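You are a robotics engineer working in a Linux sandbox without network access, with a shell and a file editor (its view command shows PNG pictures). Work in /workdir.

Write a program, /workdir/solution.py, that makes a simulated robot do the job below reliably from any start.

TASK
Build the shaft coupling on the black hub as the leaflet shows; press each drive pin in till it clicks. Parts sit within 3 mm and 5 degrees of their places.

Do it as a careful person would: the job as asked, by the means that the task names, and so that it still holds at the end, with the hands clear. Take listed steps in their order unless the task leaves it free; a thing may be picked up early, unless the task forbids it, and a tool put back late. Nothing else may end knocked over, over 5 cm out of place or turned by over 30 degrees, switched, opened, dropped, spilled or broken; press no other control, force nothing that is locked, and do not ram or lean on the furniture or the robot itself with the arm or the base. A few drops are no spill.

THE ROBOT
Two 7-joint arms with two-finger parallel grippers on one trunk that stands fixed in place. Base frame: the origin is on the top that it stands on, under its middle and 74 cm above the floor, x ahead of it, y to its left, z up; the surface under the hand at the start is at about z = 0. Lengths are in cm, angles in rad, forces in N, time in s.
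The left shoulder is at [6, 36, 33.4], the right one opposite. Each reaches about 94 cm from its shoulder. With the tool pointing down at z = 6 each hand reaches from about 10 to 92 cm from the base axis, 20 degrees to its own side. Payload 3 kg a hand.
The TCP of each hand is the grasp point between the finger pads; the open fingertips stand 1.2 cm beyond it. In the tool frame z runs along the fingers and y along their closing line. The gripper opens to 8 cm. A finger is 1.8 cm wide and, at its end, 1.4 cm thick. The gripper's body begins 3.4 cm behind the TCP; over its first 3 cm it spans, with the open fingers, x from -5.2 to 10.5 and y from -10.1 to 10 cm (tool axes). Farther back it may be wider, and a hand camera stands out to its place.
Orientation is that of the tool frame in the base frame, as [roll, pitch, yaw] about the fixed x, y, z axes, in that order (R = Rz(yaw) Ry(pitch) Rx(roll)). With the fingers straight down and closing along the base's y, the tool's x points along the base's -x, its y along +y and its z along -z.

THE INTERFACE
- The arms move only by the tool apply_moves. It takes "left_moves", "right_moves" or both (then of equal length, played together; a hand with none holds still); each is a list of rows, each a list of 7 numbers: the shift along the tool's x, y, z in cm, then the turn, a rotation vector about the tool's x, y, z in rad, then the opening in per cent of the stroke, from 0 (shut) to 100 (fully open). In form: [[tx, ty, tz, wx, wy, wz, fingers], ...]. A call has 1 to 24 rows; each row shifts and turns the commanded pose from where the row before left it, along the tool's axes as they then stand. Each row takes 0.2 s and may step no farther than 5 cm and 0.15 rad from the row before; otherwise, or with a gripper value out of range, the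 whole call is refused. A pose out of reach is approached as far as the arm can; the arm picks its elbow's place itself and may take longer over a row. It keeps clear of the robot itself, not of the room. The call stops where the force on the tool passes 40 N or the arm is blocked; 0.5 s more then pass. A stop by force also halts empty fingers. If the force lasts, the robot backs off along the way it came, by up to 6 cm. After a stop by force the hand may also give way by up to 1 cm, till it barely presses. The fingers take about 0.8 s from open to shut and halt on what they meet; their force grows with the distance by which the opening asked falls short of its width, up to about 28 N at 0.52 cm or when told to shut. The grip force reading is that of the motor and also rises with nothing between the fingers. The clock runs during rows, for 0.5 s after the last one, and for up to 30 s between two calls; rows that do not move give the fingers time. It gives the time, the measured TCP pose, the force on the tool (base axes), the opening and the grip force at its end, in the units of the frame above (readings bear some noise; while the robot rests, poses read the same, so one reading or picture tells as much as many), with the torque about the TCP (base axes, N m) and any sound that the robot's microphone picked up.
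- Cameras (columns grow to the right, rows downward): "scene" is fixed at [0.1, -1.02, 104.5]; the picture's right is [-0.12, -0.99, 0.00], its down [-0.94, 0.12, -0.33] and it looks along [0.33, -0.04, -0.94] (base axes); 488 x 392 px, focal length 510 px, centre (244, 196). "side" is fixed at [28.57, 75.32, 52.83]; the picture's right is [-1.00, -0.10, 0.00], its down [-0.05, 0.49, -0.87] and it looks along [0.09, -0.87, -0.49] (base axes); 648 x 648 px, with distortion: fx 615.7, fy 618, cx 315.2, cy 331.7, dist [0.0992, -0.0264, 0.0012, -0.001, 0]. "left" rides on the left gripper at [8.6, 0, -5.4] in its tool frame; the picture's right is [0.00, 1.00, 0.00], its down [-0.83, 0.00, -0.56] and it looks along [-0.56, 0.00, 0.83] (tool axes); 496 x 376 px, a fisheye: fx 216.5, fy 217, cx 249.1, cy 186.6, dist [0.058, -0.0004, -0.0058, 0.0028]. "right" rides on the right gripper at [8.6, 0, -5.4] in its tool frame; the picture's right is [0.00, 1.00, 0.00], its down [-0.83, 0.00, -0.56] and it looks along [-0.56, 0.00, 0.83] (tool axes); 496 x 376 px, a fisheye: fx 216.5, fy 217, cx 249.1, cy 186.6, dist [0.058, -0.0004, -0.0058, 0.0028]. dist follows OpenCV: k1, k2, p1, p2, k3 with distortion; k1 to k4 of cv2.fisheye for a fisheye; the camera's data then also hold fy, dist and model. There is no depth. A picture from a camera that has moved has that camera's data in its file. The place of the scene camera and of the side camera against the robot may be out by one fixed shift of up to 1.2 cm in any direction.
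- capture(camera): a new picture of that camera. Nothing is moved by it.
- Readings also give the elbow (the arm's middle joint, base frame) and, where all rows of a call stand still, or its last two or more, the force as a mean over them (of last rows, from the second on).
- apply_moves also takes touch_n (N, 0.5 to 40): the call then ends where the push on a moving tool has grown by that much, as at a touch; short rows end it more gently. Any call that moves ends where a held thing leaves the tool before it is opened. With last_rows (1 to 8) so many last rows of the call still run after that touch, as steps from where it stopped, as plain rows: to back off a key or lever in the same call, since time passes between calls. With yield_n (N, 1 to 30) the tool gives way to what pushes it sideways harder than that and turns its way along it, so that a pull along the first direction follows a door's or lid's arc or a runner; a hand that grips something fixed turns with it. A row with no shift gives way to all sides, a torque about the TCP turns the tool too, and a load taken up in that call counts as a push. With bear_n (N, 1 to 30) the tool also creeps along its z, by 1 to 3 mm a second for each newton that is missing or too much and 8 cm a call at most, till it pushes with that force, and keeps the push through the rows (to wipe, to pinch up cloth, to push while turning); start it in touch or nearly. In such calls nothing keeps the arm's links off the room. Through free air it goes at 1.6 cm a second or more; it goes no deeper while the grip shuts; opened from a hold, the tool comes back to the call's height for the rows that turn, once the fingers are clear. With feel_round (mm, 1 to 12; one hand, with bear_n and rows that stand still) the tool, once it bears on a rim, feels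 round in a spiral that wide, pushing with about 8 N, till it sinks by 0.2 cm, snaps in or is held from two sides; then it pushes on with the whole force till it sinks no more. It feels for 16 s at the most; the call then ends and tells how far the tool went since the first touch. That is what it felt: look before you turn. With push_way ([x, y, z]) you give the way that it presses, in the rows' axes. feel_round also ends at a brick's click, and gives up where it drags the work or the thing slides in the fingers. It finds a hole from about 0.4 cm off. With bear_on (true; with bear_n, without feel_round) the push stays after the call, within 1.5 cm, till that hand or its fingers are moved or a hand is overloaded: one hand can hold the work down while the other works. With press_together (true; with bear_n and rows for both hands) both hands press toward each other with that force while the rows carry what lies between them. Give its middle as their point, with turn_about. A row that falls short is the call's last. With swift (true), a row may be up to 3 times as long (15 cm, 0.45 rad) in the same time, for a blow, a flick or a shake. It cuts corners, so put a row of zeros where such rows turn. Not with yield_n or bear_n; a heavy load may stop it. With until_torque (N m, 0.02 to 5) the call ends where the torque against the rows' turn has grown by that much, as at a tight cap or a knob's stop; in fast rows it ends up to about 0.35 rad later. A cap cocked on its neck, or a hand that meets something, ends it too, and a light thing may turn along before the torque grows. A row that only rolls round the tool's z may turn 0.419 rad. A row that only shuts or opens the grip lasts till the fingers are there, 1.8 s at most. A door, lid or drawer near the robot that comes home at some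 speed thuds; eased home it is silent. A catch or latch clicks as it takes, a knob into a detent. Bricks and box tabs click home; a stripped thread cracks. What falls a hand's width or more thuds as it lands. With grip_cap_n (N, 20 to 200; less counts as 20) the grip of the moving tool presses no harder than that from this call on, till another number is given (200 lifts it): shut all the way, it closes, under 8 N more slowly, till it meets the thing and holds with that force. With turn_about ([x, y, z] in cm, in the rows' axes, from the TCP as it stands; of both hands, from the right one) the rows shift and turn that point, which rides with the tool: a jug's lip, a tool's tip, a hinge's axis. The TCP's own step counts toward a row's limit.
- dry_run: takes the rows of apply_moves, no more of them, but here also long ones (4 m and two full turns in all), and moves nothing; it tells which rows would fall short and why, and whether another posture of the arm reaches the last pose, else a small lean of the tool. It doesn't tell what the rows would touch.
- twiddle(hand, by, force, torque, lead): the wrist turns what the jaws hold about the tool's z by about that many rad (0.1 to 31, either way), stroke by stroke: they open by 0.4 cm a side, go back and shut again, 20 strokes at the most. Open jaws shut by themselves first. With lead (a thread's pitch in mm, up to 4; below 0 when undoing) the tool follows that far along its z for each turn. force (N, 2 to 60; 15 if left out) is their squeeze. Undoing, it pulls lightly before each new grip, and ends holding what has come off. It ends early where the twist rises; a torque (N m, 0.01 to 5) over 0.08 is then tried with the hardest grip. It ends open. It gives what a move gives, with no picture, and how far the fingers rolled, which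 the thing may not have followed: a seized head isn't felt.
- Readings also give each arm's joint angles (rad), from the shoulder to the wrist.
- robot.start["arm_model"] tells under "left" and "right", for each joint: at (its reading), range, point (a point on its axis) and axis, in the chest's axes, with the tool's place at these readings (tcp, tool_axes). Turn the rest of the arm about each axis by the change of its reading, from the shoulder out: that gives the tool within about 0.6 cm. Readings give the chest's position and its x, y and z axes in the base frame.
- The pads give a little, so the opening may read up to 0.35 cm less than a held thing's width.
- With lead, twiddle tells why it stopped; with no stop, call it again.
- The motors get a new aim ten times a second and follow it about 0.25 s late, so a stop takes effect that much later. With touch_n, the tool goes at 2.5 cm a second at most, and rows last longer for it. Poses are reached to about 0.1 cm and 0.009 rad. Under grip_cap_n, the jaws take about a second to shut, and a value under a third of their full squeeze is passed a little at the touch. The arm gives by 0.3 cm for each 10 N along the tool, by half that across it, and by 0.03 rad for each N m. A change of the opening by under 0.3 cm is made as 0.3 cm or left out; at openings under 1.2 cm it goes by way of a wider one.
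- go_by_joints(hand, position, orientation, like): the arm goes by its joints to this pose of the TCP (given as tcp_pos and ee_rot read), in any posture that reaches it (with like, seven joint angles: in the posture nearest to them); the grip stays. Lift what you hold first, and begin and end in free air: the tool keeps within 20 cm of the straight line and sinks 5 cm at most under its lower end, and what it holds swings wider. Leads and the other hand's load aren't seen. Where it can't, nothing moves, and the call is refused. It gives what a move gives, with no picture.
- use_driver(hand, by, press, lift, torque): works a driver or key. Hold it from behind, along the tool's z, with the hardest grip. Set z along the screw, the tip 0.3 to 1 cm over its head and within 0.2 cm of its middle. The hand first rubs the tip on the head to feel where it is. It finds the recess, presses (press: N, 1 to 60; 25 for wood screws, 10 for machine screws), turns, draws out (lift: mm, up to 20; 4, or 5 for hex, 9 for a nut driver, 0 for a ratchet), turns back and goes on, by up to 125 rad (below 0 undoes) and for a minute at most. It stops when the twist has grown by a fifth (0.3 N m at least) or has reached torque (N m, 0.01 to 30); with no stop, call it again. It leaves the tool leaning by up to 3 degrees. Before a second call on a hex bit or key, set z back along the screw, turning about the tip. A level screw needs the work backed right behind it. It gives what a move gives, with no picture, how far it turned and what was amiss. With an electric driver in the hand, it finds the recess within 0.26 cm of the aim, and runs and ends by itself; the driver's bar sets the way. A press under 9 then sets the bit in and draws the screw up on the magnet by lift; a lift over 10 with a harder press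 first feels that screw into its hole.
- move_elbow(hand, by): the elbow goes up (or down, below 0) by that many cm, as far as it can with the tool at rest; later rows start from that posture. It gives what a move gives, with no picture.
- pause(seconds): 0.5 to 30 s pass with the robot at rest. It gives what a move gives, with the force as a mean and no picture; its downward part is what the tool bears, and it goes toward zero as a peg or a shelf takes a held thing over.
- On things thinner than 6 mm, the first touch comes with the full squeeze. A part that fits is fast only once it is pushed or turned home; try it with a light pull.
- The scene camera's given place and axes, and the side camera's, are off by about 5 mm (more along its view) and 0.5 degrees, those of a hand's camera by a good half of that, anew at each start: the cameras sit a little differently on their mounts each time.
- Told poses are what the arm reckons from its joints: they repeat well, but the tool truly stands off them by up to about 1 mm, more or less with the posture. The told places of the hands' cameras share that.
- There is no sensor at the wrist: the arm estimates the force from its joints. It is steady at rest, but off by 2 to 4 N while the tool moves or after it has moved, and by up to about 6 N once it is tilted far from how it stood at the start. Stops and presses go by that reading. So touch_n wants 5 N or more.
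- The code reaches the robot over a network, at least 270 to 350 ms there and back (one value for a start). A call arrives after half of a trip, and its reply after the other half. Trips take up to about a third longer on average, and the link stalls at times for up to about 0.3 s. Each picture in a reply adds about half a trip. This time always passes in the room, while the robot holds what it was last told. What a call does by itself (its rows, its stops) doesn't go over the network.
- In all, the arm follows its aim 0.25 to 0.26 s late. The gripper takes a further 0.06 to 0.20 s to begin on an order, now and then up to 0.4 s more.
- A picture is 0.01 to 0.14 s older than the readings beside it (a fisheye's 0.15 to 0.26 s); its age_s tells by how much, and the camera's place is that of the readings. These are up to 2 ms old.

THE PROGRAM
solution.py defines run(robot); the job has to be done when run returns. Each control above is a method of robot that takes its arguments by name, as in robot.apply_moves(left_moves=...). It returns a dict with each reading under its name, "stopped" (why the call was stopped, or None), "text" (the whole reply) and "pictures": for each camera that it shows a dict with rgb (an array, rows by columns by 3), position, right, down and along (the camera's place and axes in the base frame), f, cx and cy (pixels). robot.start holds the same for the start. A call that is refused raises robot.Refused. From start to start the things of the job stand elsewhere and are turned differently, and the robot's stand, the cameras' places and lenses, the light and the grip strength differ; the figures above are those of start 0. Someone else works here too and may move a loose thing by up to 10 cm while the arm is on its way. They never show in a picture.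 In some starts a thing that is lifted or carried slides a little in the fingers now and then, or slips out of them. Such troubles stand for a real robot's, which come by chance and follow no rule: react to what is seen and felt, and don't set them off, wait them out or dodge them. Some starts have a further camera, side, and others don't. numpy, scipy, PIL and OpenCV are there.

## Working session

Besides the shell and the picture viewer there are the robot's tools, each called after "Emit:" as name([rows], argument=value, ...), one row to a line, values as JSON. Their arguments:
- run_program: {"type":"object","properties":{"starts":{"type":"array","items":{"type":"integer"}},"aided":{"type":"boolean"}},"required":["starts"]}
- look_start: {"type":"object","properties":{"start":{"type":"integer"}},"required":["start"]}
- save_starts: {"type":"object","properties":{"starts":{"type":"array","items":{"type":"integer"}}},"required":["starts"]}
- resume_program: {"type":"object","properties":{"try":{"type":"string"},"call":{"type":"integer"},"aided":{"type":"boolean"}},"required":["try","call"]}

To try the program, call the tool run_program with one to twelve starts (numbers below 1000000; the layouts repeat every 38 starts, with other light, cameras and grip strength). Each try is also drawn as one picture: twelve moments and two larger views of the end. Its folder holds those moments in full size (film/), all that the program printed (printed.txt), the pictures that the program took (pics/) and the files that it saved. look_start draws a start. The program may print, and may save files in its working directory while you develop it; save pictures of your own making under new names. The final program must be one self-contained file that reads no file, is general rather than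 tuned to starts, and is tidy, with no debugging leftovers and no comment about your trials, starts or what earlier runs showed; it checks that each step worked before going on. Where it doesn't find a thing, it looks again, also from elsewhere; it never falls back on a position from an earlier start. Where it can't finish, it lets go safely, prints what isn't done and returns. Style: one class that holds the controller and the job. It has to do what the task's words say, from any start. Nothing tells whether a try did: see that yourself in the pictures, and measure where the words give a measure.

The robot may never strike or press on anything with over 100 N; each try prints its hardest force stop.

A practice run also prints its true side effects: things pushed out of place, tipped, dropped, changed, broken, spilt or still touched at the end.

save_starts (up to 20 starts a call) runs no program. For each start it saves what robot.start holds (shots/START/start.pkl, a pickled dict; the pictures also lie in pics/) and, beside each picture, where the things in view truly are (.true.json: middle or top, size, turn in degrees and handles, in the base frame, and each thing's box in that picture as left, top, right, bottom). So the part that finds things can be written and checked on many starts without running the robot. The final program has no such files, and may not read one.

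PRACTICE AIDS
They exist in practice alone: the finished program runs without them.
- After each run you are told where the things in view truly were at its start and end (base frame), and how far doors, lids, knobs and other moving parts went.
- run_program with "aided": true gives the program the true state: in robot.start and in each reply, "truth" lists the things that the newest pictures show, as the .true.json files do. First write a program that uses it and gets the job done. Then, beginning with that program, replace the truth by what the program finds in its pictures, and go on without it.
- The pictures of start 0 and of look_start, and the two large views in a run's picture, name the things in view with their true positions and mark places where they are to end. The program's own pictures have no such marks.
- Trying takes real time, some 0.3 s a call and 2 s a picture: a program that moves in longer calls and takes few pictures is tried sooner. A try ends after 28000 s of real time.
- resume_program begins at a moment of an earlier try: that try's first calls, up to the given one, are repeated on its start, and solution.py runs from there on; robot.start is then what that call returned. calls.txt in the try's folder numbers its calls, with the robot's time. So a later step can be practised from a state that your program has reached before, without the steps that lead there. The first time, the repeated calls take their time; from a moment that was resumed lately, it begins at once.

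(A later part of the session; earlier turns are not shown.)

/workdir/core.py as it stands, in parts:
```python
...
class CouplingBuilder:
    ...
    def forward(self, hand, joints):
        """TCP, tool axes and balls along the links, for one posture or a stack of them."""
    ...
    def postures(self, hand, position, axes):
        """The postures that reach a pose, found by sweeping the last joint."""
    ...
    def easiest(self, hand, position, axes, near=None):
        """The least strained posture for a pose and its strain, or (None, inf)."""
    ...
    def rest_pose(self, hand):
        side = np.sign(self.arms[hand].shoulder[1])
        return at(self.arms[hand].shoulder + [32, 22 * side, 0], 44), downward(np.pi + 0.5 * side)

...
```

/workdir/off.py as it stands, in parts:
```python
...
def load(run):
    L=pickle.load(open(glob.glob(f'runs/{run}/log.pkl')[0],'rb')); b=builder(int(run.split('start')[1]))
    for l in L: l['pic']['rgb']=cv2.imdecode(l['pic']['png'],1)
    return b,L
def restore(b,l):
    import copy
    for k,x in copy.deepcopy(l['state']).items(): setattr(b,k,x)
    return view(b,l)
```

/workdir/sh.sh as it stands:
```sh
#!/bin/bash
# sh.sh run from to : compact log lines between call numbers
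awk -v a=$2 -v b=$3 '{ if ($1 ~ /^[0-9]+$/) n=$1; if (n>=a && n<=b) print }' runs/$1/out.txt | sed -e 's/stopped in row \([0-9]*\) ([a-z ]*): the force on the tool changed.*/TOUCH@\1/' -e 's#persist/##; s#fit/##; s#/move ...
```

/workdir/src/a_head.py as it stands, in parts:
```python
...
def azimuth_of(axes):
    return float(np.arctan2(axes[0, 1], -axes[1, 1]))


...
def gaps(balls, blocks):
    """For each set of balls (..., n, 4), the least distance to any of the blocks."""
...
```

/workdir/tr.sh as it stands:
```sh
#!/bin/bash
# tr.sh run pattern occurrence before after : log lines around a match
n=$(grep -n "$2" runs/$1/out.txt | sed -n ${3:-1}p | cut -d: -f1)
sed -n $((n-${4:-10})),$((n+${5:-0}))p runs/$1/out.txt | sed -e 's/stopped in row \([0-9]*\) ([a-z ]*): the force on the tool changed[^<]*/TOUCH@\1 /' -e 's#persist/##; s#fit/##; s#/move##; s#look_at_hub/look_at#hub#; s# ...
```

Emit:
run_program(starts=[1,2,5,6,8,10,13,14,19,26,27,28], aided=true)

```text
start 1: the program ran to its end; ended at 1709 s after 784 calls; force stops 2, the hardest at 41 N; side effects: none; picture: runs/020_start1/film.png
truly, at the start (base frame, cm): driving hub middle [17.7, 14.2, 2.7], turned -131.0 degrees; brass collar middle [22.3, 45.0, 0.4], turned -109.0 degrees; rubber buffer middle [22.2, -6.0, 1.0], turned 44.0 degrees; brass collar middle [38.6, 24.3, 0.4], turned 124.0 degrees; rubber buffer middle [16.7, -9.5, 1.0], turned 173.0 degrees; brass collar middle [19.7, 32.7, 0.4], turned 80.0 degrees; rubber buffer middle [24.3, -15.9, 1.0], turned 87.0 degrees; brass collar middle [46.4, 21.1, 0.4], turned 45.0 degrees; rubber buffer middle [34.4, 8.0, 1.0], turned -147.0 degrees; brass collar middle [44.6, 48.9, 0.4], turned 83.0 degrees; rubber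 buffer middle [26.2, -23.8, 1.0], turned 18.0 degrees; brass collar middle [52.1, 43.3, 0.4], turned -101.0 degrees; rubber buffer middle [19.8, -16.5, 1.0], turned -13.0 degrees; nylon spacer middle [43.5, 13.2, 0.5], turned 21.0 degrees; driven hub middle [40.1, -9.2, 2.3], turned -178.0 degrees; drive pin middle [43.6, 35.9, 0.7], turned -126.0 degrees
truly, at the end (base frame, cm): driving hub middle [20.6, 9.0, 2.7], turned -138.0 degrees; brass collar middle [16.1, 10.4, 4.2], turned -155.0 degrees; rubber buffer middle [25.1, 7.5, 5.6], turned 87.0 degrees; brass collar middle [25.1, 7.5, 4.2], turned -4.0 degrees; rubber buffer middle [19.6, 13.5, 5.6], turned -26.0 degrees; brass collar middle [19.6, 13.6, 4.2], turned 120.0 degrees; rubber buffer middle [16.2, 10.4, 5.6], turned 118.0 degrees; brass collar middle [24.1, 12.1, 4.2], turned 86.0 degrees; rubber buffer middle [24.1, 12.1, 5.6], turned 12.0 degrees; brass collar middle [17.2, 5.8, 4.2], turned 82.0 degrees; rubber buffer middle [21.6, 4.4, 5.6], turned 95.0 degrees; brass collar middle [21.6, 4.4, 4.2], turned -132.0 degrees; rubber buffer middle [17.1, 5.8, 5.6], turned -104.0 degrees; nylon spacer middle [20.6, 9.0, 4.3], turned 2.0 degrees; driven hub middle [20.7, 8.9, 7.0], turned 42.0 degrees; drive pin middle [17.2, 5.8, 4.6], turned -127.0 degrees
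Trouble: the buffer does not go home
Trouble: the buffer does not go home
The coupling is built.

start 2: the program ran to its end; ended at 1376 s after 621 calls; force stops 0; side effects: none; picture: runs/020_start2/film.png
truly, at the start (base frame, cm): driving hub middle [31.7, -9.2, 2.7], turned 89.0 degrees; brass collar middle [32.6, 33.3, 0.4], turned 124.0 degrees; rubber buffer middle [27.7, 11.4, 1.0], turned 174.0 degrees; brass collar middle [31.2, 24.9, 0.4], turned -43.0 degrees; rubber buffer middle [11.0, -18.2, 1.0], turned 119.0 degrees; brass collar middle [39.4, -21.1, 0.4], turned 21.0 degrees; rubber buffer middle [33.0, -19.6, 1.0], turned 37.0 degrees; brass collar middle [19.1, 17.2, 0.4], turned -107.0 degrees; rubber buffer middle [21.2, -10.5, 1.0], turned -68.0 degrees; brass collar middle [12.6, -4.0, 0.4], turned 156.0 degrees; rubber buffer middle [24.2, -36.7, 1.0], turned -115.0 degrees; brass collar middle [55.2, 16.3, 0.4], turned -153.0 degrees; rubber buffer middle [53.8, 2.4, 1.0], turned -180.0 degrees; nylon spacer middle [45.2, -3.7, 0.5], turned -19.0 degrees; driven hub middle [42.2, -36.5, 2.3], turned -78.0 degrees; drive pin middle [41.8, 2.5, 0.7], turned -155.0 degrees
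truly, at the end (base frame, cm): driving hub middle [31.4, -8.9, 2.7], turned 91.0 degrees; brass collar middle [31.4, -13.6, 4.2], turned -25.0 degrees; rubber buffer middle [27.3, -6.6, 5.6], turned -20.0 degrees; brass collar middle [27.3, -6.6, 4.2], turned -73.0 degrees; rubber buffer middle [31.4, -13.6, 5.6], turned -19.0 degrees; brass collar middle [35.4, -6.5, 4.2], turned -99.0 degrees; rubber buffer middle [31.3, -4.2, 5.6], turned 100.0 degrees; brass collar middle [31.3, -4.2, 4.2], turned 103.0 degrees; rubber buffer middle [35.4, -6.5, 5.6], turned -70.0 degrees; brass collar middle [35.5, -11.2, 4.2], turned -130.0 degrees; rubber buffer middle [35.5, -11.2, 5.6], turned 62.0 degrees; brass collar middle [27.3, -11.3, 4.2], turned 133.0 degrees; rubber buffer middle [27.3, -11.3, 5.6], turned 60.0 degrees; nylon spacer middle [31.4, -8.9, 4.3], turned 27.0 degrees; driven hub middle [31.4, -8.8, 7.0], turned -150.0 degrees; drive pin middle [27.3, -6.6, 4.6], turned 157.0 degrees
The coupling is built.

start 5: the program ran to its end; ended at 1790 s after 837 calls; force stops 1, the hardest at 40 N; side effects: none; picture: runs/020_start5/film.png
truly, at the start (base frame, cm): driving hub middle [27.0, 12.0, 2.7], turned -90.0 degrees; brass collar middle [17.9, 26.4, 0.4], turned -84.0 degrees; rubber buffer middle [20.8, 1.6, 1.0], turned 155.0 degrees; brass collar middle [28.2, 21.4, 0.4], turned -90.0 degrees; rubber buffer middle [37.8, -3.0, 1.0], turned -47.0 degrees; brass collar middle [47.7, 1.1, 0.4], turned -11.0 degrees; rubber buffer middle [14.9, -7.7, 1.0], turned -60.0 degrees; brass collar middle [43.1, 35.6, 0.4], turned -51.0 degrees; rubber buffer middle [38.7, 23.0, 1.0], turned 63.0 degrees; brass collar middle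 [43.4, 43.7, 0.4], turned -113.0 degrees; rubber buffer middle [46.7, -4.3, 1.0], turned -84.0 degrees; brass collar middle [44.5, 9.9, 0.4], turned 80.0 degrees; rubber buffer middle [22.4, -22.0, 1.0], turned 179.0 degrees; nylon spacer middle [20.6, 35.6, 0.5], turned -5.0 degrees; driven hub middle [39.7, -20.5, 2.3], turned 121.0 degrees; drive pin middle [45.0, 24.1, 0.7], turned -13.0 degrees
truly, at the end (base frame, cm): driving hub middle [27.1, 11.8, 2.7], turned -90.0 degrees; brass collar middle [31.1, 9.5, 4.2], turned -133.0 degrees; rubber buffer middle [31.1, 14.2, 5.6], turned 124.0 degrees; brass collar middle [23.0, 14.1, 4.2], turned -180.0 degrees; rubber buffer middle [23.0, 14.1, 5.6], turned 140.0 degrees; brass collar middle [27.0, 16.5, 4.2], turned 66.0 degrees; rubber buffer middle [23.0, 9.4, 5.6], turned 50.0 degrees; brass collar middle [23.0, 9.4, 4.2], turned -126.0 degrees; rubber buffer middle [27.0, 16.5, 5.6], turned -44.0 degrees; brass collar middle [27.1, 7.1, 4.2], turned -113.0 degrees; rubber buffer middle [27.1, 7.1, 5.6], turned -133.0 degrees; brass collar middle [31.2, 14.1, 4.2], turned 110.0 degrees; rubber buffer middle [31.2, 9.5, 5.6], turned 71.0 degrees; nylon spacer middle [27.1, 11.8, 4.3], turned -139.0 degrees; driven hub middle [27.1, 11.7, 7.0], turned 91.0 degrees; drive pin middle [31.1, 9.5, 4.6], turned 17.0 degrees
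Trouble: the pin does not go home
Trouble: the pin does not go home
Trouble: the pin does not go home
Trouble: the pin does not go home
The coupling is built.

start 6: the program ran to its end; ended at 1353 s after 627 calls; force stops 0; side effects: none; picture: runs/020_start6/film.png
truly, at the start (base frame, cm): driving hub middle [33.1, 2.4, 2.7], turned -91.0 degrees; brass collar middle [24.6, 23.6, 0.4], turned 71.0 degrees; rubber buffer middle [10.6, -6.2, 1.0], turned -2.0 degrees; brass collar middle [44.1, 19.0, 0.4], turned 40.0 degrees; rubber buffer middle [30.3, -24.1, 1.0], turned 149.0 degrees; brass collar middle [34.2, 36.5, 0.4], turned -174.0 degrees; rubber buffer middle [22.0, -11.1, 1.0], turned -91.0 degrees; brass collar middle [44.4, 29.3, 0.4], turned -103.0 degrees; rubber buffer middle [45.0, -7.2, 1.0], turned 156.0 degrees; brass collar middle [70.1, 27.9, 0.4], turned 5.0 degrees; rubber buffer middle [47.7, -2.2, 1.0], turned 61.0 degrees; brass collar middle [49.9, 27.1, 0.4], turned -2.0 degrees; rubber buffer middle [24.3, -31.0, 1.0], turned -7.0 degrees; nylon spacer middle [46.2, 7.6, 0.5], turned 14.0 degrees; driven hub middle [46.5, -19.7, 2.3], turned -175.0 degrees; drive pin middle [11.4, 13.3, 0.7], turned 116.0 degrees
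truly, at the end (base frame, cm): driving hub middle [33.2, 2.3, 2.7], turned -89.0 degrees; brass collar middle [33.1, 7.0, 4.2], turned -39.0 degrees; rubber buffer middle [33.2, -2.4, 5.6], turned -90.0 degrees; brass collar middle [37.2, 4.7, 4.2], turned 85.0 degrees; rubber buffer middle [29.0, -0.2, 5.6], turned -104.0 degrees; brass collar middle [33.2, -2.4, 4.2], turned 158.0 degrees; rubber buffer middle [29.1, 4.5, 5.6], turned -110.0 degrees; brass collar middle [29.1, 4.6, 4.2], turned -117.0 degrees; rubber buffer middle [33.1, 6.9, 5.6], turned 137.0 degrees; brass collar middle [37.3, 0.0, 4.2], turned -54.0 degrees; rubber buffer middle [37.2, 4.7, 5.6], turned -116.0 degrees; brass collar middle [29.1, -0.1, 4.2], turned 13.0 degrees; rubber buffer middle [37.2, 0.0, 5.6], turned -115.0 degrees; nylon spacer middle [33.2, 2.3, 4.3], turned -15.0 degrees; driven hub middle [33.1, 2.2, 7.0], turned 91.0 degrees; drive pin middle [37.2, 4.7, 4.6], turned 33.0 degrees
The coupling is built.

start 8: the program ran to its end; ended at 1392 s after 626 calls; force stops 0; side effects: none; picture: runs/020_start8/film.png
truly, at the start (base frame, cm): driving hub middle [20.6, 12.0, 2.7], turned -157.0 degrees; brass collar middle [51.0, 33.9, 0.4], turned -137.0 degrees; rubber buffer middle [38.0, 4.5, 1.0], turned 161.0 degrees; brass collar middle [17.8, 40.4, 0.4], turned -148.0 degrees; rubber buffer middle [26.0, -10.8, 1.0], turned -33.0 degrees; brass collar middle [24.4, 34.5, 0.4], turned 145.0 degrees; rubber buffer middle [27.8, -3.1, 1.0], turned -44.0 degrees; brass collar middle [34.6, 9.4, 0.4], turned -127.0 degrees; rubber buffer middle [15.6, -19.7, 1.0], turned 62.0 degrees; brass collar middle [53.3, 42.5, 0.4], turned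 179.0 degrees; rubber buffer middle [51.7, 8.8, 1.0], turned 82.0 degrees; brass collar middle [44.9, 27.3, 0.4], turned -105.0 degrees; rubber buffer middle [45.6, 3.5, 1.0], turned 168.0 degrees; nylon spacer middle [34.6, 17.6, 0.5], turned -91.0 degrees; driven hub middle [41.2, -8.1, 2.3], turned -81.0 degrees; drive pin middle [28.4, 23.9, 0.7], turned 7.0 degrees
truly, at the end (base frame, cm): driving hub middle [21.4, 10.2, 2.7], turned -153.0 degrees; brass collar middle [21.0, 5.5, 4.2], turned 144.0 degrees; rubber buffer middle [21.7, 14.9, 5.6], turned 131.0 degrees; brass collar middle [17.2, 8.1, 4.2], turned -91.0 degrees; rubber buffer middle [17.4, 12.8, 5.6], turned 12.0 degrees; brass collar middle [17.4, 12.8, 4.2], turned 133.0 degrees; rubber buffer middle [25.6, 12.3, 5.6], turned -137.0 degrees; brass collar middle [25.6, 12.3, 4.2], turned 104.0 degrees; rubber buffer middle [25.2, 7.6, 5.6], turned 94.0 degrees; brass collar middle [25.2, 7.6, 4.2], turned 71.0 degrees; rubber buffer middle [21.0, 5.5, 5.6], turned -171.0 degrees; brass collar middle [21.6, 14.9, 4.2], turned 146.0 degrees; rubber buffer middle [17.1, 8.1, 5.6], turned 12.0 degrees; nylon spacer middle [21.4, 10.2, 4.3], turned -63.0 degrees; driven hub middle [21.4, 10.2, 7.0], turned 86.0 degrees; drive pin middle [21.1, 5.5, 4.6], turned -83.0 degrees
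Trouble: the right arm falls short of its goal
The coupling is built.

start 10: the program ran to its end; ended at 1186 s after 553 calls; force stops 1, the hardest at 40 N; side effects: none; picture: runs/020_start10/film.png
truly, at the start (base frame, cm): driving hub middle [32.9, 0.2, 2.7], turned -88.0 degrees; brass collar middle [34.9, -10.5, 0.4], turned 175.0 degrees; rubber buffer middle [30.3, 12.8, 1.0], turned -9.0 degrees; brass collar middle [35.9, 10.5, 0.4], turned 143.0 degrees; rubber buffer middle [45.9, 8.9, 1.0], turned -162.0 degrees; brass collar middle [40.0, 38.7, 0.4], turned 22.0 degrees; rubber buffer middle [22.8, -2.5, 1.0], turned -76.0 degrees; brass collar middle [13.8, 24.2, 0.4], turned -129.0 degrees; rubber buffer middle [12.5, -20.9, 1.0], turned 79.0 degrees; brass collar middle [57.1, 36.4, 0.4], turned -46.0 degrees; rubber buffer middle [29.5, -21.8, 1.0], turned -2.0 degrees; brass collar middle [49.7, 15.3, 0.4], turned 112.0 degrees; rubber buffer middle [20.9, -16.9, 1.0], turned 54.0 degrees; nylon spacer middle [17.0, 4.0, 0.5], turned -167.0 degrees; driven hub middle [46.7, -17.3, 2.3], turned -71.0 degrees; drive pin middle [41.2, 29.4, 0.7], turned 172.0 degrees
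truly, at the end (base frame, cm): driving hub middle [32.8, 0.1, 2.7], turned -89.0 degrees; brass collar middle [36.9, -2.2, 4.2], turned 72.0 degrees; rubber buffer middle [36.8, 2.6, 5.6], turned 166.0 degrees; brass collar middle [36.8, 2.5, 4.2], turned -108.0 degrees; rubber buffer middle [32.7, 4.8, 5.6], turned 122.0 degrees; brass collar middle [28.7, 2.4, 4.2], turned 99.0 degrees; rubber buffer middle [36.9, -2.2, 5.6], turned -149.0 degrees; brass collar middle [32.9, -4.6, 4.2], turned 107.0 degrees; rubber buffer middle [32.9, -4.5, 5.6], turned 141.0 degrees; brass collar middle [28.8, -2.3, 4.2], turned -134.0 degrees; rubber buffer middle [28.7, -2.3, 5.6], turned 106.0 degrees; brass collar middle [32.7, 4.8, 4.2], turned -157.0 degrees; rubber buffer middle [28.7, 2.5, 5.6], turned -77.0 degrees; nylon spacer middle [32.8, 0.1, 4.3], turned 75.0 degrees; driven hub middle [32.8, 0.2, 7.0], turned 150.0 degrees; drive pin middle [28.7, 2.4, 4.6], turned 151.0 degrees
The coupling is built.

start 13: the program ran to its end; ended at 1491 s after 678 calls; force stops 0; side effects: none; picture: runs/020_start13/film.png
truly, at the start (base frame, cm): driving hub middle [16.1, 8.6, 2.7], turned 132.0 degrees; brass collar middle [45.7, 28.3, 0.4], turned -88.0 degrees; rubber buffer middle [34.8, 7.0, 1.0], turned -173.0 degrees; brass collar middle [30.1, 4.6, 0.4], turned -70.0 degrees; rubber buffer middle [22.6, -7.9, 1.0], turned -168.0 degrees; brass collar middle [12.3, 24.8, 0.4], turned 74.0 degrees; rubber buffer middle [15.1, -21.8, 1.0], turned -9.0 degrees; brass collar middle [18.1, 25.0, 0.4], turned -17.0 degrees; rubber buffer middle [35.7, 16.4, 1.0], turned 112.0 degrees; brass collar middle [42.8, 2.0, 0.4], turned 174.0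 degrees; rubber buffer middle [26.9, -22.6, 1.0], turned -124.0 degrees; brass collar middle [35.3, 43.1, 0.4], turned 160.0 degrees; rubber buffer middle [13.1, -11.3, 1.0], turned -146.0 degrees; nylon spacer middle [40.9, 9.7, 0.5], turned 159.0 degrees; driven hub middle [34.5, -9.0, 2.3], turned -90.0 degrees; drive pin middle [42.2, 33.2, 0.7], turned 162.0 degrees
truly, at the end (base frame, cm): driving hub middle [20.6, 8.3, 2.7], turned 129.0 degrees; brass collar middle [22.3, 12.8, 4.2], turned -35.0 degrees; rubber buffer middle [25.2, 9.1, 5.6], turned -5.0 degrees; brass collar middle [17.6, 12.0, 4.2], turned -75.0 degrees; rubber buffer middle [22.3, 12.7, 5.6], turned 174.0 degrees; brass collar middle [19.0, 4.0, 4.2], turned -142.0 degrees; rubber buffer middle [23.6, 4.7, 5.6], turned -45.0 degrees; brass collar middle [16.0, 7.6, 4.2], turned 67.0 degrees; rubber buffer middle [17.6, 12.0, 5.6], turned -92.0 degrees; brass collar middle [25.3, 9.1, 4.2], turned -177.0 degrees; rubber buffer middle [18.9, 3.9, 5.6], turned 155.0 degrees; brass collar middle [23.6, 4.7, 4.2], turned -82.0 degrees; rubber buffer middle [16.0, 7.6, 5.6], turned -155.0 degrees; nylon spacer middle [20.6, 8.3, 4.3], turned 168.0 degrees; driven hub middle [20.7, 8.4, 7.0], turned 129.0 degrees; drive pin middle [17.6, 12.0, 4.6], turned 140.0 degrees
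The coupling is built.

start 14: the program ran to its end; ended at 1328 s after 594 calls; force stops 0; side effects: none; picture: runs/020_start14/film.png
truly, at the start (base frame, cm): driving hub middle [15.6, -0.3, 2.7], turned -15.0 degrees; brass collar middle [23.6, 12.0, 0.4], turned -82.0 degrees; rubber buffer middle [33.1, -1.9, 1.0], turned 30.0 degrees; brass collar middle [41.4, 31.6, 0.4], turned -24.0 degrees; rubber buffer middle [32.1, -24.6, 1.0], turned -15.0 degrees; brass collar middle [19.2, 11.8, 0.4], turned -93.0 degrees; rubber buffer middle [16.5, -18.3, 1.0], turned -49.0 degrees; brass collar middle [57.9, 27.8, 0.4], turned 130.0 degrees; rubber buffer middle [37.7, 8.7, 1.0], turned 88.0 degrees; brass collar middle [19.6, 21.7, 0.4], turned -159.0 degrees; rubber buffer middle [30.1, -19.8, 1.0], turned -16.0 degrees; brass collar middle [52.2, -1.2, 0.4], turned -46.0 degrees; rubber buffer middle [34.7, -32.9, 1.0], turned 0.0 degrees; nylon spacer middle [40.2, 0.9, 0.5], turned -27.0 degrees; driven hub middle [44.9, -18.1, 2.3], turned -3.0 degrees; drive pin middle [29.5, -9.8, 0.7], turned 15.0 degrees
truly, at the end (base frame, cm): driving hub middle [21.8, -0.1, 2.7], turned -13.0 degrees; brass collar middle [26.4, -1.1, 4.2], turned 38.0 degrees; rubber buffer middle [26.4, -1.1, 5.6], turned -118.0 degrees; brass collar middle [17.3, 1.0, 4.2], turned 153.0 degrees; rubber buffer middle [18.6, -3.5, 5.6], turned 137.0 degrees; brass collar middle [25.0, 3.4, 4.2], turned 65.0 degrees; rubber buffer middle [20.4, 4.5, 5.6], turned -167.0 degrees; brass collar middle [18.6, -3.5, 4.2], turned 88.0 degrees; rubber buffer middle [24.9, 3.4, 5.6], turned 46.0 degrees; brass collar middle [23.2, -4.5, 4.2], turned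 -139.0 degrees; rubber buffer middle [17.2, 1.0, 5.6], turned 35.0 degrees; brass collar middle [20.4, 4.5, 4.2], turned 43.0 degrees; rubber buffer middle [23.2, -4.5, 5.6], turned -103.0 degrees; nylon spacer middle [21.8, -0.1, 4.3], turned 172.0 degrees; driven hub middle [21.8, 0.0, 7.0], turned -133.0 degrees; drive pin middle [18.6, -3.5, 4.6], turned -153.0 degrees
Trouble: the right hand has not got hold of the collar
The coupling is built.

start 19: the program ran to its end; ended at 2169 s after 802 calls; force stops 1, the hardest at 40 N; side effects: none; picture: runs/020_start19/film.png
truly, at the start (base frame, cm): driving hub middle [13.9, 2.7, 2.7], turned -174.0 degrees; brass collar middle [39.1, -13.4, 0.4], turned -20.0 degrees; rubber buffer middle [16.5, -18.0, 1.0], turned 46.0 degrees; brass collar middle [45.4, 14.1, 0.4], turned 90.0 degrees; rubber buffer middle [46.1, -35.6, 1.0], turned 100.0 degrees; brass collar middle [17.0, 23.4, 0.4], turned -91.0 degrees; rubber buffer middle [27.7, -37.2, 1.0], turned -105.0 degrees; brass collar middle [17.5, 30.4, 0.4], turned 39.0 degrees; rubber buffer middle [25.8, 2.5, 1.0], turned -35.0 degrees; brass collar middle [55.8, 27.8, 0.4], turned -29.0 degrees; rubber buffer middle [22.7, -10.6, 1.0], turned 6.0 degrees; brass collar middle [34.5, -12.8, 0.4], turned -176.0 degrees; rubber buffer middle [28.1, -6.3, 1.0], turned 54.0 degrees; nylon spacer middle [44.5, 29.7, 0.5], turned -9.0 degrees; driven hub middle [39.1, -23.9, 2.3], turned -86.0 degrees; drive pin middle [37.5, 30.3, 0.7], turned -92.0 degrees
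truly, at the end (base frame, cm): driving hub middle [21.3, 2.4, 2.7], turned -171.0 degrees; brass collar middle [23.0, 6.8, 4.2], turned -9.0 degrees; rubber buffer middle [16.7, 1.7, 5.6], turned 24.0 degrees; brass collar middle [16.7, 1.7, 4.2], turned -34.0 degrees; rubber buffer middle [46.1, -35.6, 1.0], turned 100.0 degrees; brass collar middle [18.4, 6.1, 4.2], turned 53.0 degrees; rubber buffer middle [27.8, -37.2, 1.0], turned -105.0 degrees; brass collar middle [19.7, -2.0, 4.2], turned 158.0 degrees; rubber buffer middle [18.3, 6.0, 5.6], turned 114.0 degrees; brass collar middle [24.3, -1.3, 4.2], turned -13.0 degrees; rubber buffer middle [23.0, 6.9, 5.6], turned -6.0 degrees; brass collar middle [26.0, 3.1, 4.2], turned 55.0 degrees; rubber buffer middle [26.0, 3.1, 5.6], turned -97.0 degrees; nylon spacer middle [21.3, 2.4, 4.3], turned -88.0 degrees; driven hub middle [39.1, -23.9, 2.3], turned -86.0 degrees; drive pin middle [18.4, 6.0, 4.6], turned 144.0 degrees
Trouble: the pin slipped out of the right hand
Trouble: the pin slipped out of the right hand
Trouble: the pin slipped out of the right hand
Trouble: the collar slipped out of the right hand
Trouble: the right arm finds no way to [18. 22.  7.]
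Trouble: the right arm finds no way to [18. 22.  7.]
Trouble: no hand can look at [21.  2.  4.]
Trouble: no hand can look at [38.  0.  0.]
Trouble: no hand can look at [38.  0.  0.]
Trouble: no hand can look at [38.  0.  0.]
Trouble: no hand can look at [38.  0.  0.]
Trouble: no hand can look at [38.  0.  0.]
Trouble: no hand can look at [38.  0.  0.]
Trouble: no hand can look at [38.  0.  0.]
Trouble: no hand can look at [38.  0.  0.]
Trouble: no hand can look at [38.  0.  0.]
Trouble: no hand can look at [38.  0.  0.]
Trouble: no hand can look at [38.  0.  0.]
Trouble: no hand can look at [38.  0.  0.]
Trouble: no hand can look at [38.  0.  0.]
Trouble: no hand can look at [38.  0.  0.]
Trouble: no hand can look at [38.  0.  0.]
Giving up: fit fails 16 times over
Trouble: no hand can look at [38.  0.  0.]
Trouble: the left arm finds no way to [38. 58. 44.]
Not fitted: buffer, buffer, cover

start 26: the program ran to its end; ended at 1466 s after 662 calls; force stops 0; side effects: none; picture: runs/020_start26/film.png
truly, at the start (base frame, cm): driving hub middle [35.5, -10.3, 2.7], turned 2.0 degrees; brass collar middle [20.1, 12.8, 0.4], turned 136.0 degrees; rubber buffer middle [21.1, -20.2, 1.0], turned -143.0 degrees; brass collar middle [15.2, 14.2, 0.4], turned 35.0 degrees; rubber buffer middle [39.0, 0.1, 1.0], turned 44.0 degrees; brass collar middle [47.8, 5.7, 0.4], turned -180.0 degrees; rubber buffer middle [19.2, -8.4, 1.0], turned 26.0 degrees; brass collar middle [48.9, -2.8, 0.4], turned -174.0 degrees; rubber buffer middle [40.8, 7.2, 1.0], turned -70.0 degrees; brass collar middle [45.9, 9.8, 0.4], turned 90.0 degrees; rubber buffer middle [19.9, 0.3, 1.0], turned -17.0 degrees; brass collar middle [46.8, -19.1, 0.4], turned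 -165.0 degrees; rubber buffer middle [18.3, -26.2, 1.0], turned -109.0 degrees; nylon spacer middle [38.1, -22.6, 0.5], turned 121.0 degrees; driven hub middle [44.4, -36.4, 2.3], turned -171.0 degrees; drive pin middle [36.0, 30.8, 0.7], turned 25.0 degrees
truly, at the end (base frame, cm): driving hub middle [35.3, -10.4, 2.7], turned 1.0 degrees; brass collar middle [33.0, -14.6, 4.2], turned -14.0 degrees; rubber buffer middle [33.0, -6.4, 5.6], turned -173.0 degrees; brass collar middle [37.6, -14.5, 4.2], turned 50.0 degrees; rubber buffer middle [40.0, -10.4, 5.6], turned -167.0 degrees; brass collar middle [33.0, -6.4, 4.2], turned 151.0 degrees; rubber buffer middle [37.7, -6.3, 5.6], turned 106.0 degrees; brass collar middle [37.7, -6.3, 4.2], turned -103.0 degrees; rubber buffer middle [30.7, -10.5, 5.6], turned 157.0 degrees; brass collar middle [30.6, -10.5, 4.2], turned 90.0 degrees; rubber buffer middle [33.0, -14.5, 5.6], turned 89.0 degrees; brass collar middle [40.0, -10.4, 4.2], turned 60.0 degrees; rubber buffer middle [37.7, -14.4, 5.6], turned 30.0 degrees; nylon spacer middle [35.4, -10.4, 4.3], turned 160.0 degrees; driven hub middle [35.4, -10.4, 7.0], turned -120.0 degrees; drive pin middle [32.9, -6.4, 4.6], turned -30.0 degrees
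Trouble: the pin does not find its way in
Trouble: the pin slipped out of the right hand
Trouble: the pin slipped out of the right hand
Trouble: the collar slipped out of the right hand
The coupling is built.

start 27: the program ran to its end; ended at 1472 s after 681 calls; force stops 0; side effects: none; picture: runs/020_start27/film.png
truly, at the start (base frame, cm): driving hub middle [26.2, 6.6, 2.7], turned -93.0 degrees; brass collar middle [49.3, 31.6, 0.4], turned -109.0 degrees; rubber buffer middle [26.4, -7.2, 1.0], turned -20.0 degrees; brass collar middle [43.2, 32.9, 0.4], turned -104.0 degrees; rubber buffer middle [11.0, -13.3, 1.0], turned -142.0 degrees; brass collar middle [21.9, 19.8, 0.4], turned 0.0 degrees; rubber buffer middle [21.9, -17.2, 1.0], turned -55.0 degrees; brass collar middle [46.7, -0.4, 0.4], turned 162.0 degrees; rubber buffer middle [32.3, -8.6, 1.0], turned 29.0 degrees; brass collar middle [40.1, 22.4, 0.4], turned -117.0 degrees; rubber buffer middle [48.1, -9.2, 1.0], turned -165.0 degrees; brass collar middle [48.0, 26.1, 0.4], turned 40.0 degrees; rubber buffer middle [25.3, -28.4, 1.0], turned 102.0 degrees; nylon spacer middle [39.7, -3.6, 0.5], turned 55.0 degrees; driven hub middle [40.9, -19.7, 2.3], turned 95.0 degrees; drive pin middle [22.8, 23.7, 0.7], turned -173.0 degrees
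truly, at the end (base frame, cm): driving hub middle [26.2, 6.5, 2.7], turned -94.0 degrees; brass collar middle [30.1, 3.9, 4.2], turned -68.0 degrees; rubber buffer middle [30.4, 8.6, 5.6], turned -111.0 degrees; brass collar middle [25.9, 1.8, 4.2], turned -123.0 degrees; rubber buffer middle [22.0, 4.4, 5.6], turned -19.0 degrees; brass collar middle [30.4, 8.6, 4.2], turned 132.0 degrees; rubber buffer middle [22.3, 9.1, 5.6], turned -77.0 degrees; brass collar middle [22.3, 9.1, 4.2], turned -39.0 degrees; rubber buffer middle [26.5, 11.1, 5.6], turned 55.0 degrees; brass collar middle [26.5, 11.2, 4.2], turned 119.0 degrees; rubber buffer middle [25.9, 1.8, 5.6], turned 116.0 degrees; brass collar middle [22.0, 4.4, 4.2], turned -129.0 degrees; rubber buffer middle [30.1, 3.9, 5.6], turned -124.0 degrees; nylon spacer middle [26.2, 6.5, 4.3], turned 167.0 degrees; driven hub middle [26.2, 6.5, 7.0], turned 86.0 degrees; drive pin middle [22.3, 9.1, 4.6], turned 172.0 degrees
Trouble: the right hand has not got hold of the pin
Trouble: the right hand has not got hold of the pin
Trouble: the right hand has not got hold of the pin
Trouble: the spacer does not go home
Trouble: the left arm falls short of its goal
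Trouble: the left arm falls short of its goal
The coupling is built.

start 28: the program ran to its end; ended at 1074 s after 459 calls; force stops 0; side effects: none; picture: runs/020_start28/film.png
truly, at the start (base frame, cm): driving hub middle [18.7, 5.4, 2.7], turned -63.0 degrees; brass collar middle [6.4, 18.4, 0.4], turned -154.0 degrees; rubber buffer middle [17.7, -9.0, 1.0], turned -169.0 degrees; brass collar middle [40.2, 8.0, 0.4], turned 62.0 degrees; rubber buffer middle [10.5, -13.1, 1.0], turned 58.0 degrees; brass collar middle [44.5, 35.2, 0.4], turned 107.0 degrees; rubber buffer middle [17.4, -23.6, 1.0], turned 6.0 degrees; brass collar middle [44.9, 29.5, 0.4], turned 18.0 degrees; rubber buffer middle [18.7, -30.8, 1.0], turned -117.0 degrees; brass collar middle [16.7, 34.3, 0.4], turned 68.0 degrees; rubber buffer middle [17.3, -18.0, 1.0], turned -63.0 degrees; brass collar middle [40.5, 0.5, 0.4], turned -179.0 degrees; rubber buffer middle [12.1, -22.4, 1.0], turned 16.0 degrees; nylon spacer middle [33.1, 9.8, 0.5], turned 112.0 degrees; driven hub middle [34.8, -22.7, 2.3], turned -97.0 degrees; drive pin middle [34.3, 29.3, 0.7], turned 73.0 degrees
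truly, at the end (base frame, cm): driving hub middle [21.5, 5.3, 2.7], turned -67.0 degrees; brass collar middle [18.7, 1.6, 4.2], turned -40.0 degrees; rubber buffer middle [17.7, -9.0, 1.0], turned -169.0 degrees; brass collar middle [26.1, 4.7, 4.2], turned 69.0 degrees; rubber buffer middle [10.5, -13.1, 1.0], turned 58.0 degrees; brass collar middle [16.8, 5.9, 4.2], turned -35.0 degrees; rubber buffer middle [17.4, -23.6, 1.0], turned 6.0 degrees; brass collar middle [19.6, 9.6, 4.2], turned 40.0 degrees; rubber buffer middle [18.7, -30.8, 1.0], turned -117.0 degrees; brass collar middle [15.8, 34.3, 0.4], turned 49.0 degrees; rubber buffer middle [17.3, -18.0, 1.0], turned -63.0 degrees; brass collar middle [24.3, 9.1, 4.2], turned -126.0 degrees; rubber buffer middle [12.1, -22.4, 1.0], turned 16.0 degrees; nylon spacer middle [21.5, 5.3, 4.3], turned -49.0 degrees; driven hub middle [34.8, -22.7, 2.3], turned -97.0 degrees; drive pin middle [16.8, 5.9, 4.6], turned 172.0 degrees
Trouble: the pin slipped out of the left hand
Trouble: no hand can get at the collar
Trouble: the right hand has not got hold of the collar
Trouble: no hand can get at the collar
Trouble: no hand can get at the collar
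Trouble: no hand can get at the collar
Trouble: no hand can get at the collar
Trouble: no hand can get at the collar
Trouble: no hand can get at the collar
Trouble: no hand can get at the collar
Trouble: no hand can get at the collar
Trouble: no hand can get at the collar
Trouble: no hand can get at the collar
Trouble: no hand can get at the collar
Trouble: no hand can get at the collar
Trouble: no hand can get at the collar
Giving up: fit fails 16 times over
Not fitted: collar, buffer, buffer, buffer, buffer, buffer, buffer, cover
```

View /workdir/runs/020_start2/film.png

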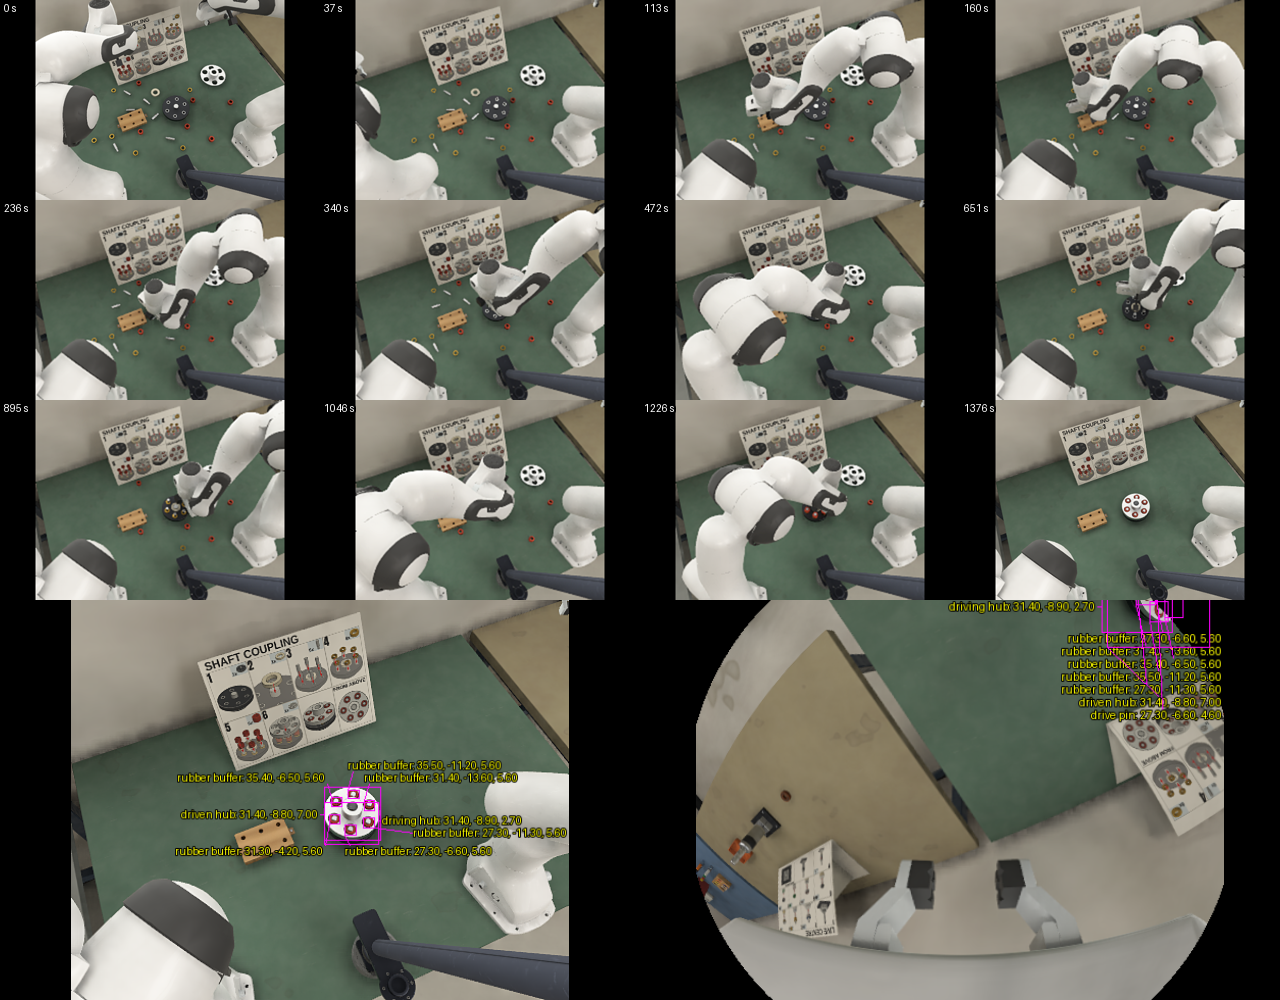

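```bash
cd /workdir; ./tr.sh 020_start19 "TROUBLE no hand can look at \[21" 1 16 6 250; grep -n "hardest\|passed 40\|force on the tool passed" runs/020_start{1,5,10,19}/out.txt | grep -v "hardest press" | cut -c1-260 | head
```

```text
   REFUSED fetch/pick/go/follow/follow/follow/follow left [ 27.9 -36.8   7.3] [ 1.01  1.06  0.42  1.15 -0.44  1.02 -2.56] it found no way there; nothing moved
717 1599.2 fetch/pick/go/follow/follow/follow/follow l [27.93,-36.85,7.31] F [-0.1,-1.0,-0.2] w 1.91 0.1 
   REFUSED fetch/pick/go/follow/follow/follow left [ 27.8 -37.3   7.1] [ 0.99  1.09  0.47  1.13 -0.49  1.03 -3.23] it found no way there; nothing moved
   REFUSED fetch/pick/go/follow/follow/follow/follow left [ 27.9 -37.    7.2] [ 1.    1.08  0.45  1.14 -0.46  1.02 -2.9 ] it found no way there; nothing moved
718 1601.3 fetch/pick/go/follow/follow/follow/follow l [27.87,-37.08,7.23] F [0.1,-1.8,0.0] w 1.91 0.1 
   REFUSED fetch/pick/go/follow/follow/follow/follow left [ 27.8 -37.3   7.1] [ 0.99  1.09  0.47  1.13 -0.49  1.03 -3.23] it found no way there; nothing moved
719 1603.0 fetch/pick/go/follow/follow/follow/follow l [27.78,-37.29,7.05] F [-1.7,-1.5,-0.5] w 1.91 0.0 
     m buffer 1 [ 27.83 -37.25] -0.0 rise 0.0 fit 0.95 ('err',[0.13,-0.05])
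     m buffer 2 [ 27.82 -37.23] -0.0 rise -0.02 fit 0.89 ('err',[0.12,-0.03])
721 1606.6 fetch/pick/grip/lower l [27.78,-37.28,2.14] F [-2.4,-0.1,-0.3] w 4.09 0.0 
722 1607.8 fetch/pick/grip/lower l [27.8,-37.29,1.65] F [-2.0,-0.4,-0.6] w 4.09 0.0 
723 1609.2 fetch/pick/grip/close_on/f l [27.8,-37.28,1.64] F [-2.0,-0.2,-0.5] w 2.69 0.0 
724 1610.7 fetch/pick/grip/close_on/f l [27.8,-37.28,1.63] F [-1.9,-0.3,-0.5] w 2.32 5.1 
725 1612.1 fetch/pick/withdraw l [27.86,-37.26,7.73] F [0.2,-1.0,-2.6] w 2.32 4.8 left hand out of reach,approached as far as the arm can: row 3 (row 3: the arm would meet the other arm; short by 0.6 cm and 0.0 rad) <buffer [-0.06  0.06  0.63] 0>
726 1613.9 fetch/pick/withdraw l [27.84,-37.3,9.14] F [0.2,-1.1,-2.0] w 2.32 4.6 left hand out of reach,approached as far as the arm can: row 2 (row 2: the arm would meet the other arm; short by 1.4 cm and 0.0 rad) <buffer [-0.1   0.04  0.64] 0>
TROUBLE no hand can look at [21.  2.  4.]
727 1644.9 clear_hands/withdraw l [27.83,-37.3,9.13] F [0.2,-1.1,-2.1] w 2.32 4.9 left hand out of reach,approached as far as the arm can: row 1 (row 1: the arm would meet the other arm; short by 1.4 cm and 0.0 rad) <buffer [-0.1   0.03  0.63] 0>
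728 1646.0 clear_hands/withdraw l [27.83,-37.3,9.13] F [0.1,-1.1,-2.1] w 2.32 4.6 left hand out of reach,approached as far as the arm can: row 1 (row 1: the arm would meet the other arm; short by 1.4 cm and 0.0 rad) <buffer [-0.1   0.03  0.63] 0>
TROUBLE no hand can look at [38.  0.  0.]
729 1677.0 clear_hands/withdraw l [27.83,-37.3,9.13] F [0.1,-1.2,-2.2] w 2.32 5.2 left hand out of reach,approached as far as the arm can: row 1 (row 1: the arm would meet the other arm; short by 1.4 cm and 0.0 rad) <buffer [-0.1   0.03  0.63] 0>
730 1678.0 clear_hands/withdraw l [27.83,-37.3,9.13] F [0.2,-1.1,-2.1] w 2.32 4.5 left hand out of reach,approached as far as the arm can: row 1 (row 1: the arm would meet the other arm; short by 1.4 cm and 0.0 rad) <buffer [-0.1   0.03  0.63] 0>
TROUBLE no hand can look at [38.  0.  0.]
runs/020_start1/out.txt:891:726 1594.0 persist/fit/fetch/seat/thread/move l [17.0, 6.07, 5.86] F [0.3, 0.2, 3.5] w 2.56 24.1 the left tool went since the first touch: [-0.16, 0.11, -0.29] stopped in row 5 (left hand): the force on the tool passed its limit at 
runs/020_start1/out.txt:896:731 1602.5 persist/fit/fetch/seat/check_seat/press/lower/move l [17.02, 5.89, 7.81] F [-0.6, 0.4, 4.1] w 1.96 0.4 stopped in row 8 (left hand): the force on the tool passed its limit at 41 N (the readings are from after the stop); t
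runs/020_start5/out.txt:142:113 291.5 persist/fit/fetch/seat/check_seat/press/lower/move r [31.03, 14.48, 8.01] F [-0.1, 1.2, 1.4] w 0.0 0.1 heard: snap stopped in row 14 (right hand): the force on the tool passed its limit at 40 N (the readings are from after
runs/020_start10/out.txt:324:262 605.5 persist/fit/fetch/seat/thread/move l [36.9, 2.7, 5.22] F [-1.1, -1.2, 1.4] w 2.24 40.0 stopped in row 5 (left hand): the force on the tool passed its limit at 40 N (the readings are from after the stop); the commanded pos
runs/020_start19/out.txt:101:83 195.9 persist/place_hub/move r [22.66, 2.67, 5.91] F [-1.2, -1.5, -1.4] w 2.25 21.8 stopped in row 2 (right hand): the force on the tool passed its limit at 40 N (the readings are from after the stop); the commanded pose is now 
```

```bash
cd /workdir; ./sh.sh 020_start19 706 716 230 | grep -v REFUSED; sed -n '725,727p' runs/020_start19/calls.txt | cut -c1-300; cat > t.py <<'E'
from off import *
b,L=load('020_start19'); l=L[-1]; v=restore(b,l); print(l['n'],l['who'],l['pose'][0],azimuth_of(l['pose'][1]))
print(b.arms['left'].low,b.arms['left'].high)
qr=b.easiest('right',*b.rest_pose('right'))[0]; print(qr, b.forward('right',qr)[2].round(1))
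P=np.array([27.84,-37.3,9.13]); A=l['pose'][1]
Q=b.postures('left',P,A); 
for q in Q[np.argsort(Q[:,2]**2+.5*Q[:,4]**2)][:8]:
    links=b.forward('left',q)[2]; print(q, links[-1], [gaps(links[2:],[k]).round(1) for k in b.arms['right'].resting][:7])
E
python3 t.py | sed 's/np.float64//g'
```

```text
706 1576.6 fetch/pick/go/follow/follow/follow/follow l [30.54,-34.29,9.52] F [-1.5,-1.0,-1.0] w 1.91 0.1 
707 1578.4 fetch/pick/go/follow/follow/follow/follow l [30.18,-34.47,9.31] F [-2.7,0.0,-1.1] w 1.91 0.1 
708 1580.7 fetch/pick/go/follow/follow/follow/follow l [29.86,-34.73,9.04] F [-0.3,-0.6,-0.4] w 1.91 0.1 
709 1582.6 fetch/pick/go/follow/follow/follow/follow l [29.57,-34.98,8.73] F [-0.1,-0.3,0.6] w 1.91 0.0 
710 1584.7 fetch/pick/go/follow/follow/follow/follow l [29.26,-35.24,8.41] F [-1.1,0.0,0.3] w 1.91 0.1 
711 1586.5 fetch/pick/go/follow/follow/follow/follow l [29.0,-35.48,8.3] F [-0.5,0.0,0.0] w 1.91 0.0 
712 1589.2 fetch/pick/go/follow/follow/follow/follow l [28.79,-35.66,8.08] F [-0.6,0.9,-3.0] w 1.91 0.0 
713 1590.9 fetch/pick/go/follow/follow/follow/follow l [28.58,-35.91,7.81] F [-0.7,-1.4,0.2] w 1.91 0.0 
714 1593.2 fetch/pick/go/follow/follow/follow/follow l [28.29,-36.18,7.67] F [-0.6,1.0,-0.6] w 1.91 0.0 
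715 1594.9 fetch/pick/go/follow/follow/follow/follow l [28.22,-36.41,7.52] F [-0.9,-0.1,0.4] w 1.91 0.1 
716 1597.3 fetch/pick/go/follow/follow/follow/follow l [28.07,-36.67,7.44] F [-0.5,0.0,-0.3] w 1.91 0.0 
725 1612.1 s apply_moves
726 1613.9 s apply_moves
727 1644.9 s apply_moves
720 persist/fit/fetch/pick/look [ 27.78 -37.29   7.05] -1.574
[-2.862 -1.728 -2.862  0.105 -2.862 -0.576 -3.648] [2.862 1.728 2.862 3.037 2.862 3.124 2.077]
[-0.578 -0.542 -0.02   2.325 -0.01   1.359 -0.092] [[  2.1 -33.5  49.    8. ]
 [ -1.8 -31.1  64.7   8. ]
 [  6.3 -36.6  64.7   8. ]
 [ 14.4 -42.1  64.7   8. ]
 [ 22.6 -47.6  64.7   8. ]
 [ 30.7 -53.1  64.7   8. ]]
[ 1.24   0.993  0.064  1.152 -0.063  0.998 -3.407] [ 25.574 -28.8    29.831   8.   ] [(-0.7), (10.7), (21.7), (20.1), (20.2), (21.0), (99.0)]
[ 1.329  0.994 -0.073  1.152  0.074  0.999 -3.467] [ 25.066 -28.953  29.832   8.   ] [(-1.2), (10.0), (21.0), (19.7), (19.9), (21.0), (99.0)]
[ 1.151  1.004  0.202  1.149 -0.201  1.007 -3.346] [ 26.09  -28.678  29.831   8.   ] [(-0.1), (11.4), (99.0), (20.6), (20.5), (21.1), (99.0)]
[ 1.417  1.005 -0.212  1.149  0.212  1.008 -3.527] [ 24.568 -29.136  29.832   8.   ] [(-1.7), (9.3), (20.3), (19.4), (19.7), (20.9), (99.0)]
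[ 1.063  1.026  0.344  1.143 -0.343  1.026 -3.286] [ 26.612 -28.588  29.831   8.   ] [(0.4), (12.1), (99.0), (21.0), (20.7), (21.2), (99.0)]
[ 0.975  1.063  0.493  1.134 -0.494  1.057 -3.226] [ 27.139 -28.529  29.83    8.   ] [(0.9), (12.8), (99.0), (21.6), (20.9), (21.3), (99.0)]
[ 0.888  1.116  0.655  1.122 -0.66   1.102 -3.166] [ 27.669 -28.502  29.83    8.   ] [(1.4), (99.0), (99.0), (22.2), (21.0), (21.3), (99.0)]
[ 0.801  1.196  0.841  1.107 -0.853  1.17  -3.105] [ 28.199 -28.507  29.83    8.   ] [(1.9), (99.0), (99.0), (22.9), (21.2), (21.4), (99.0)]
```

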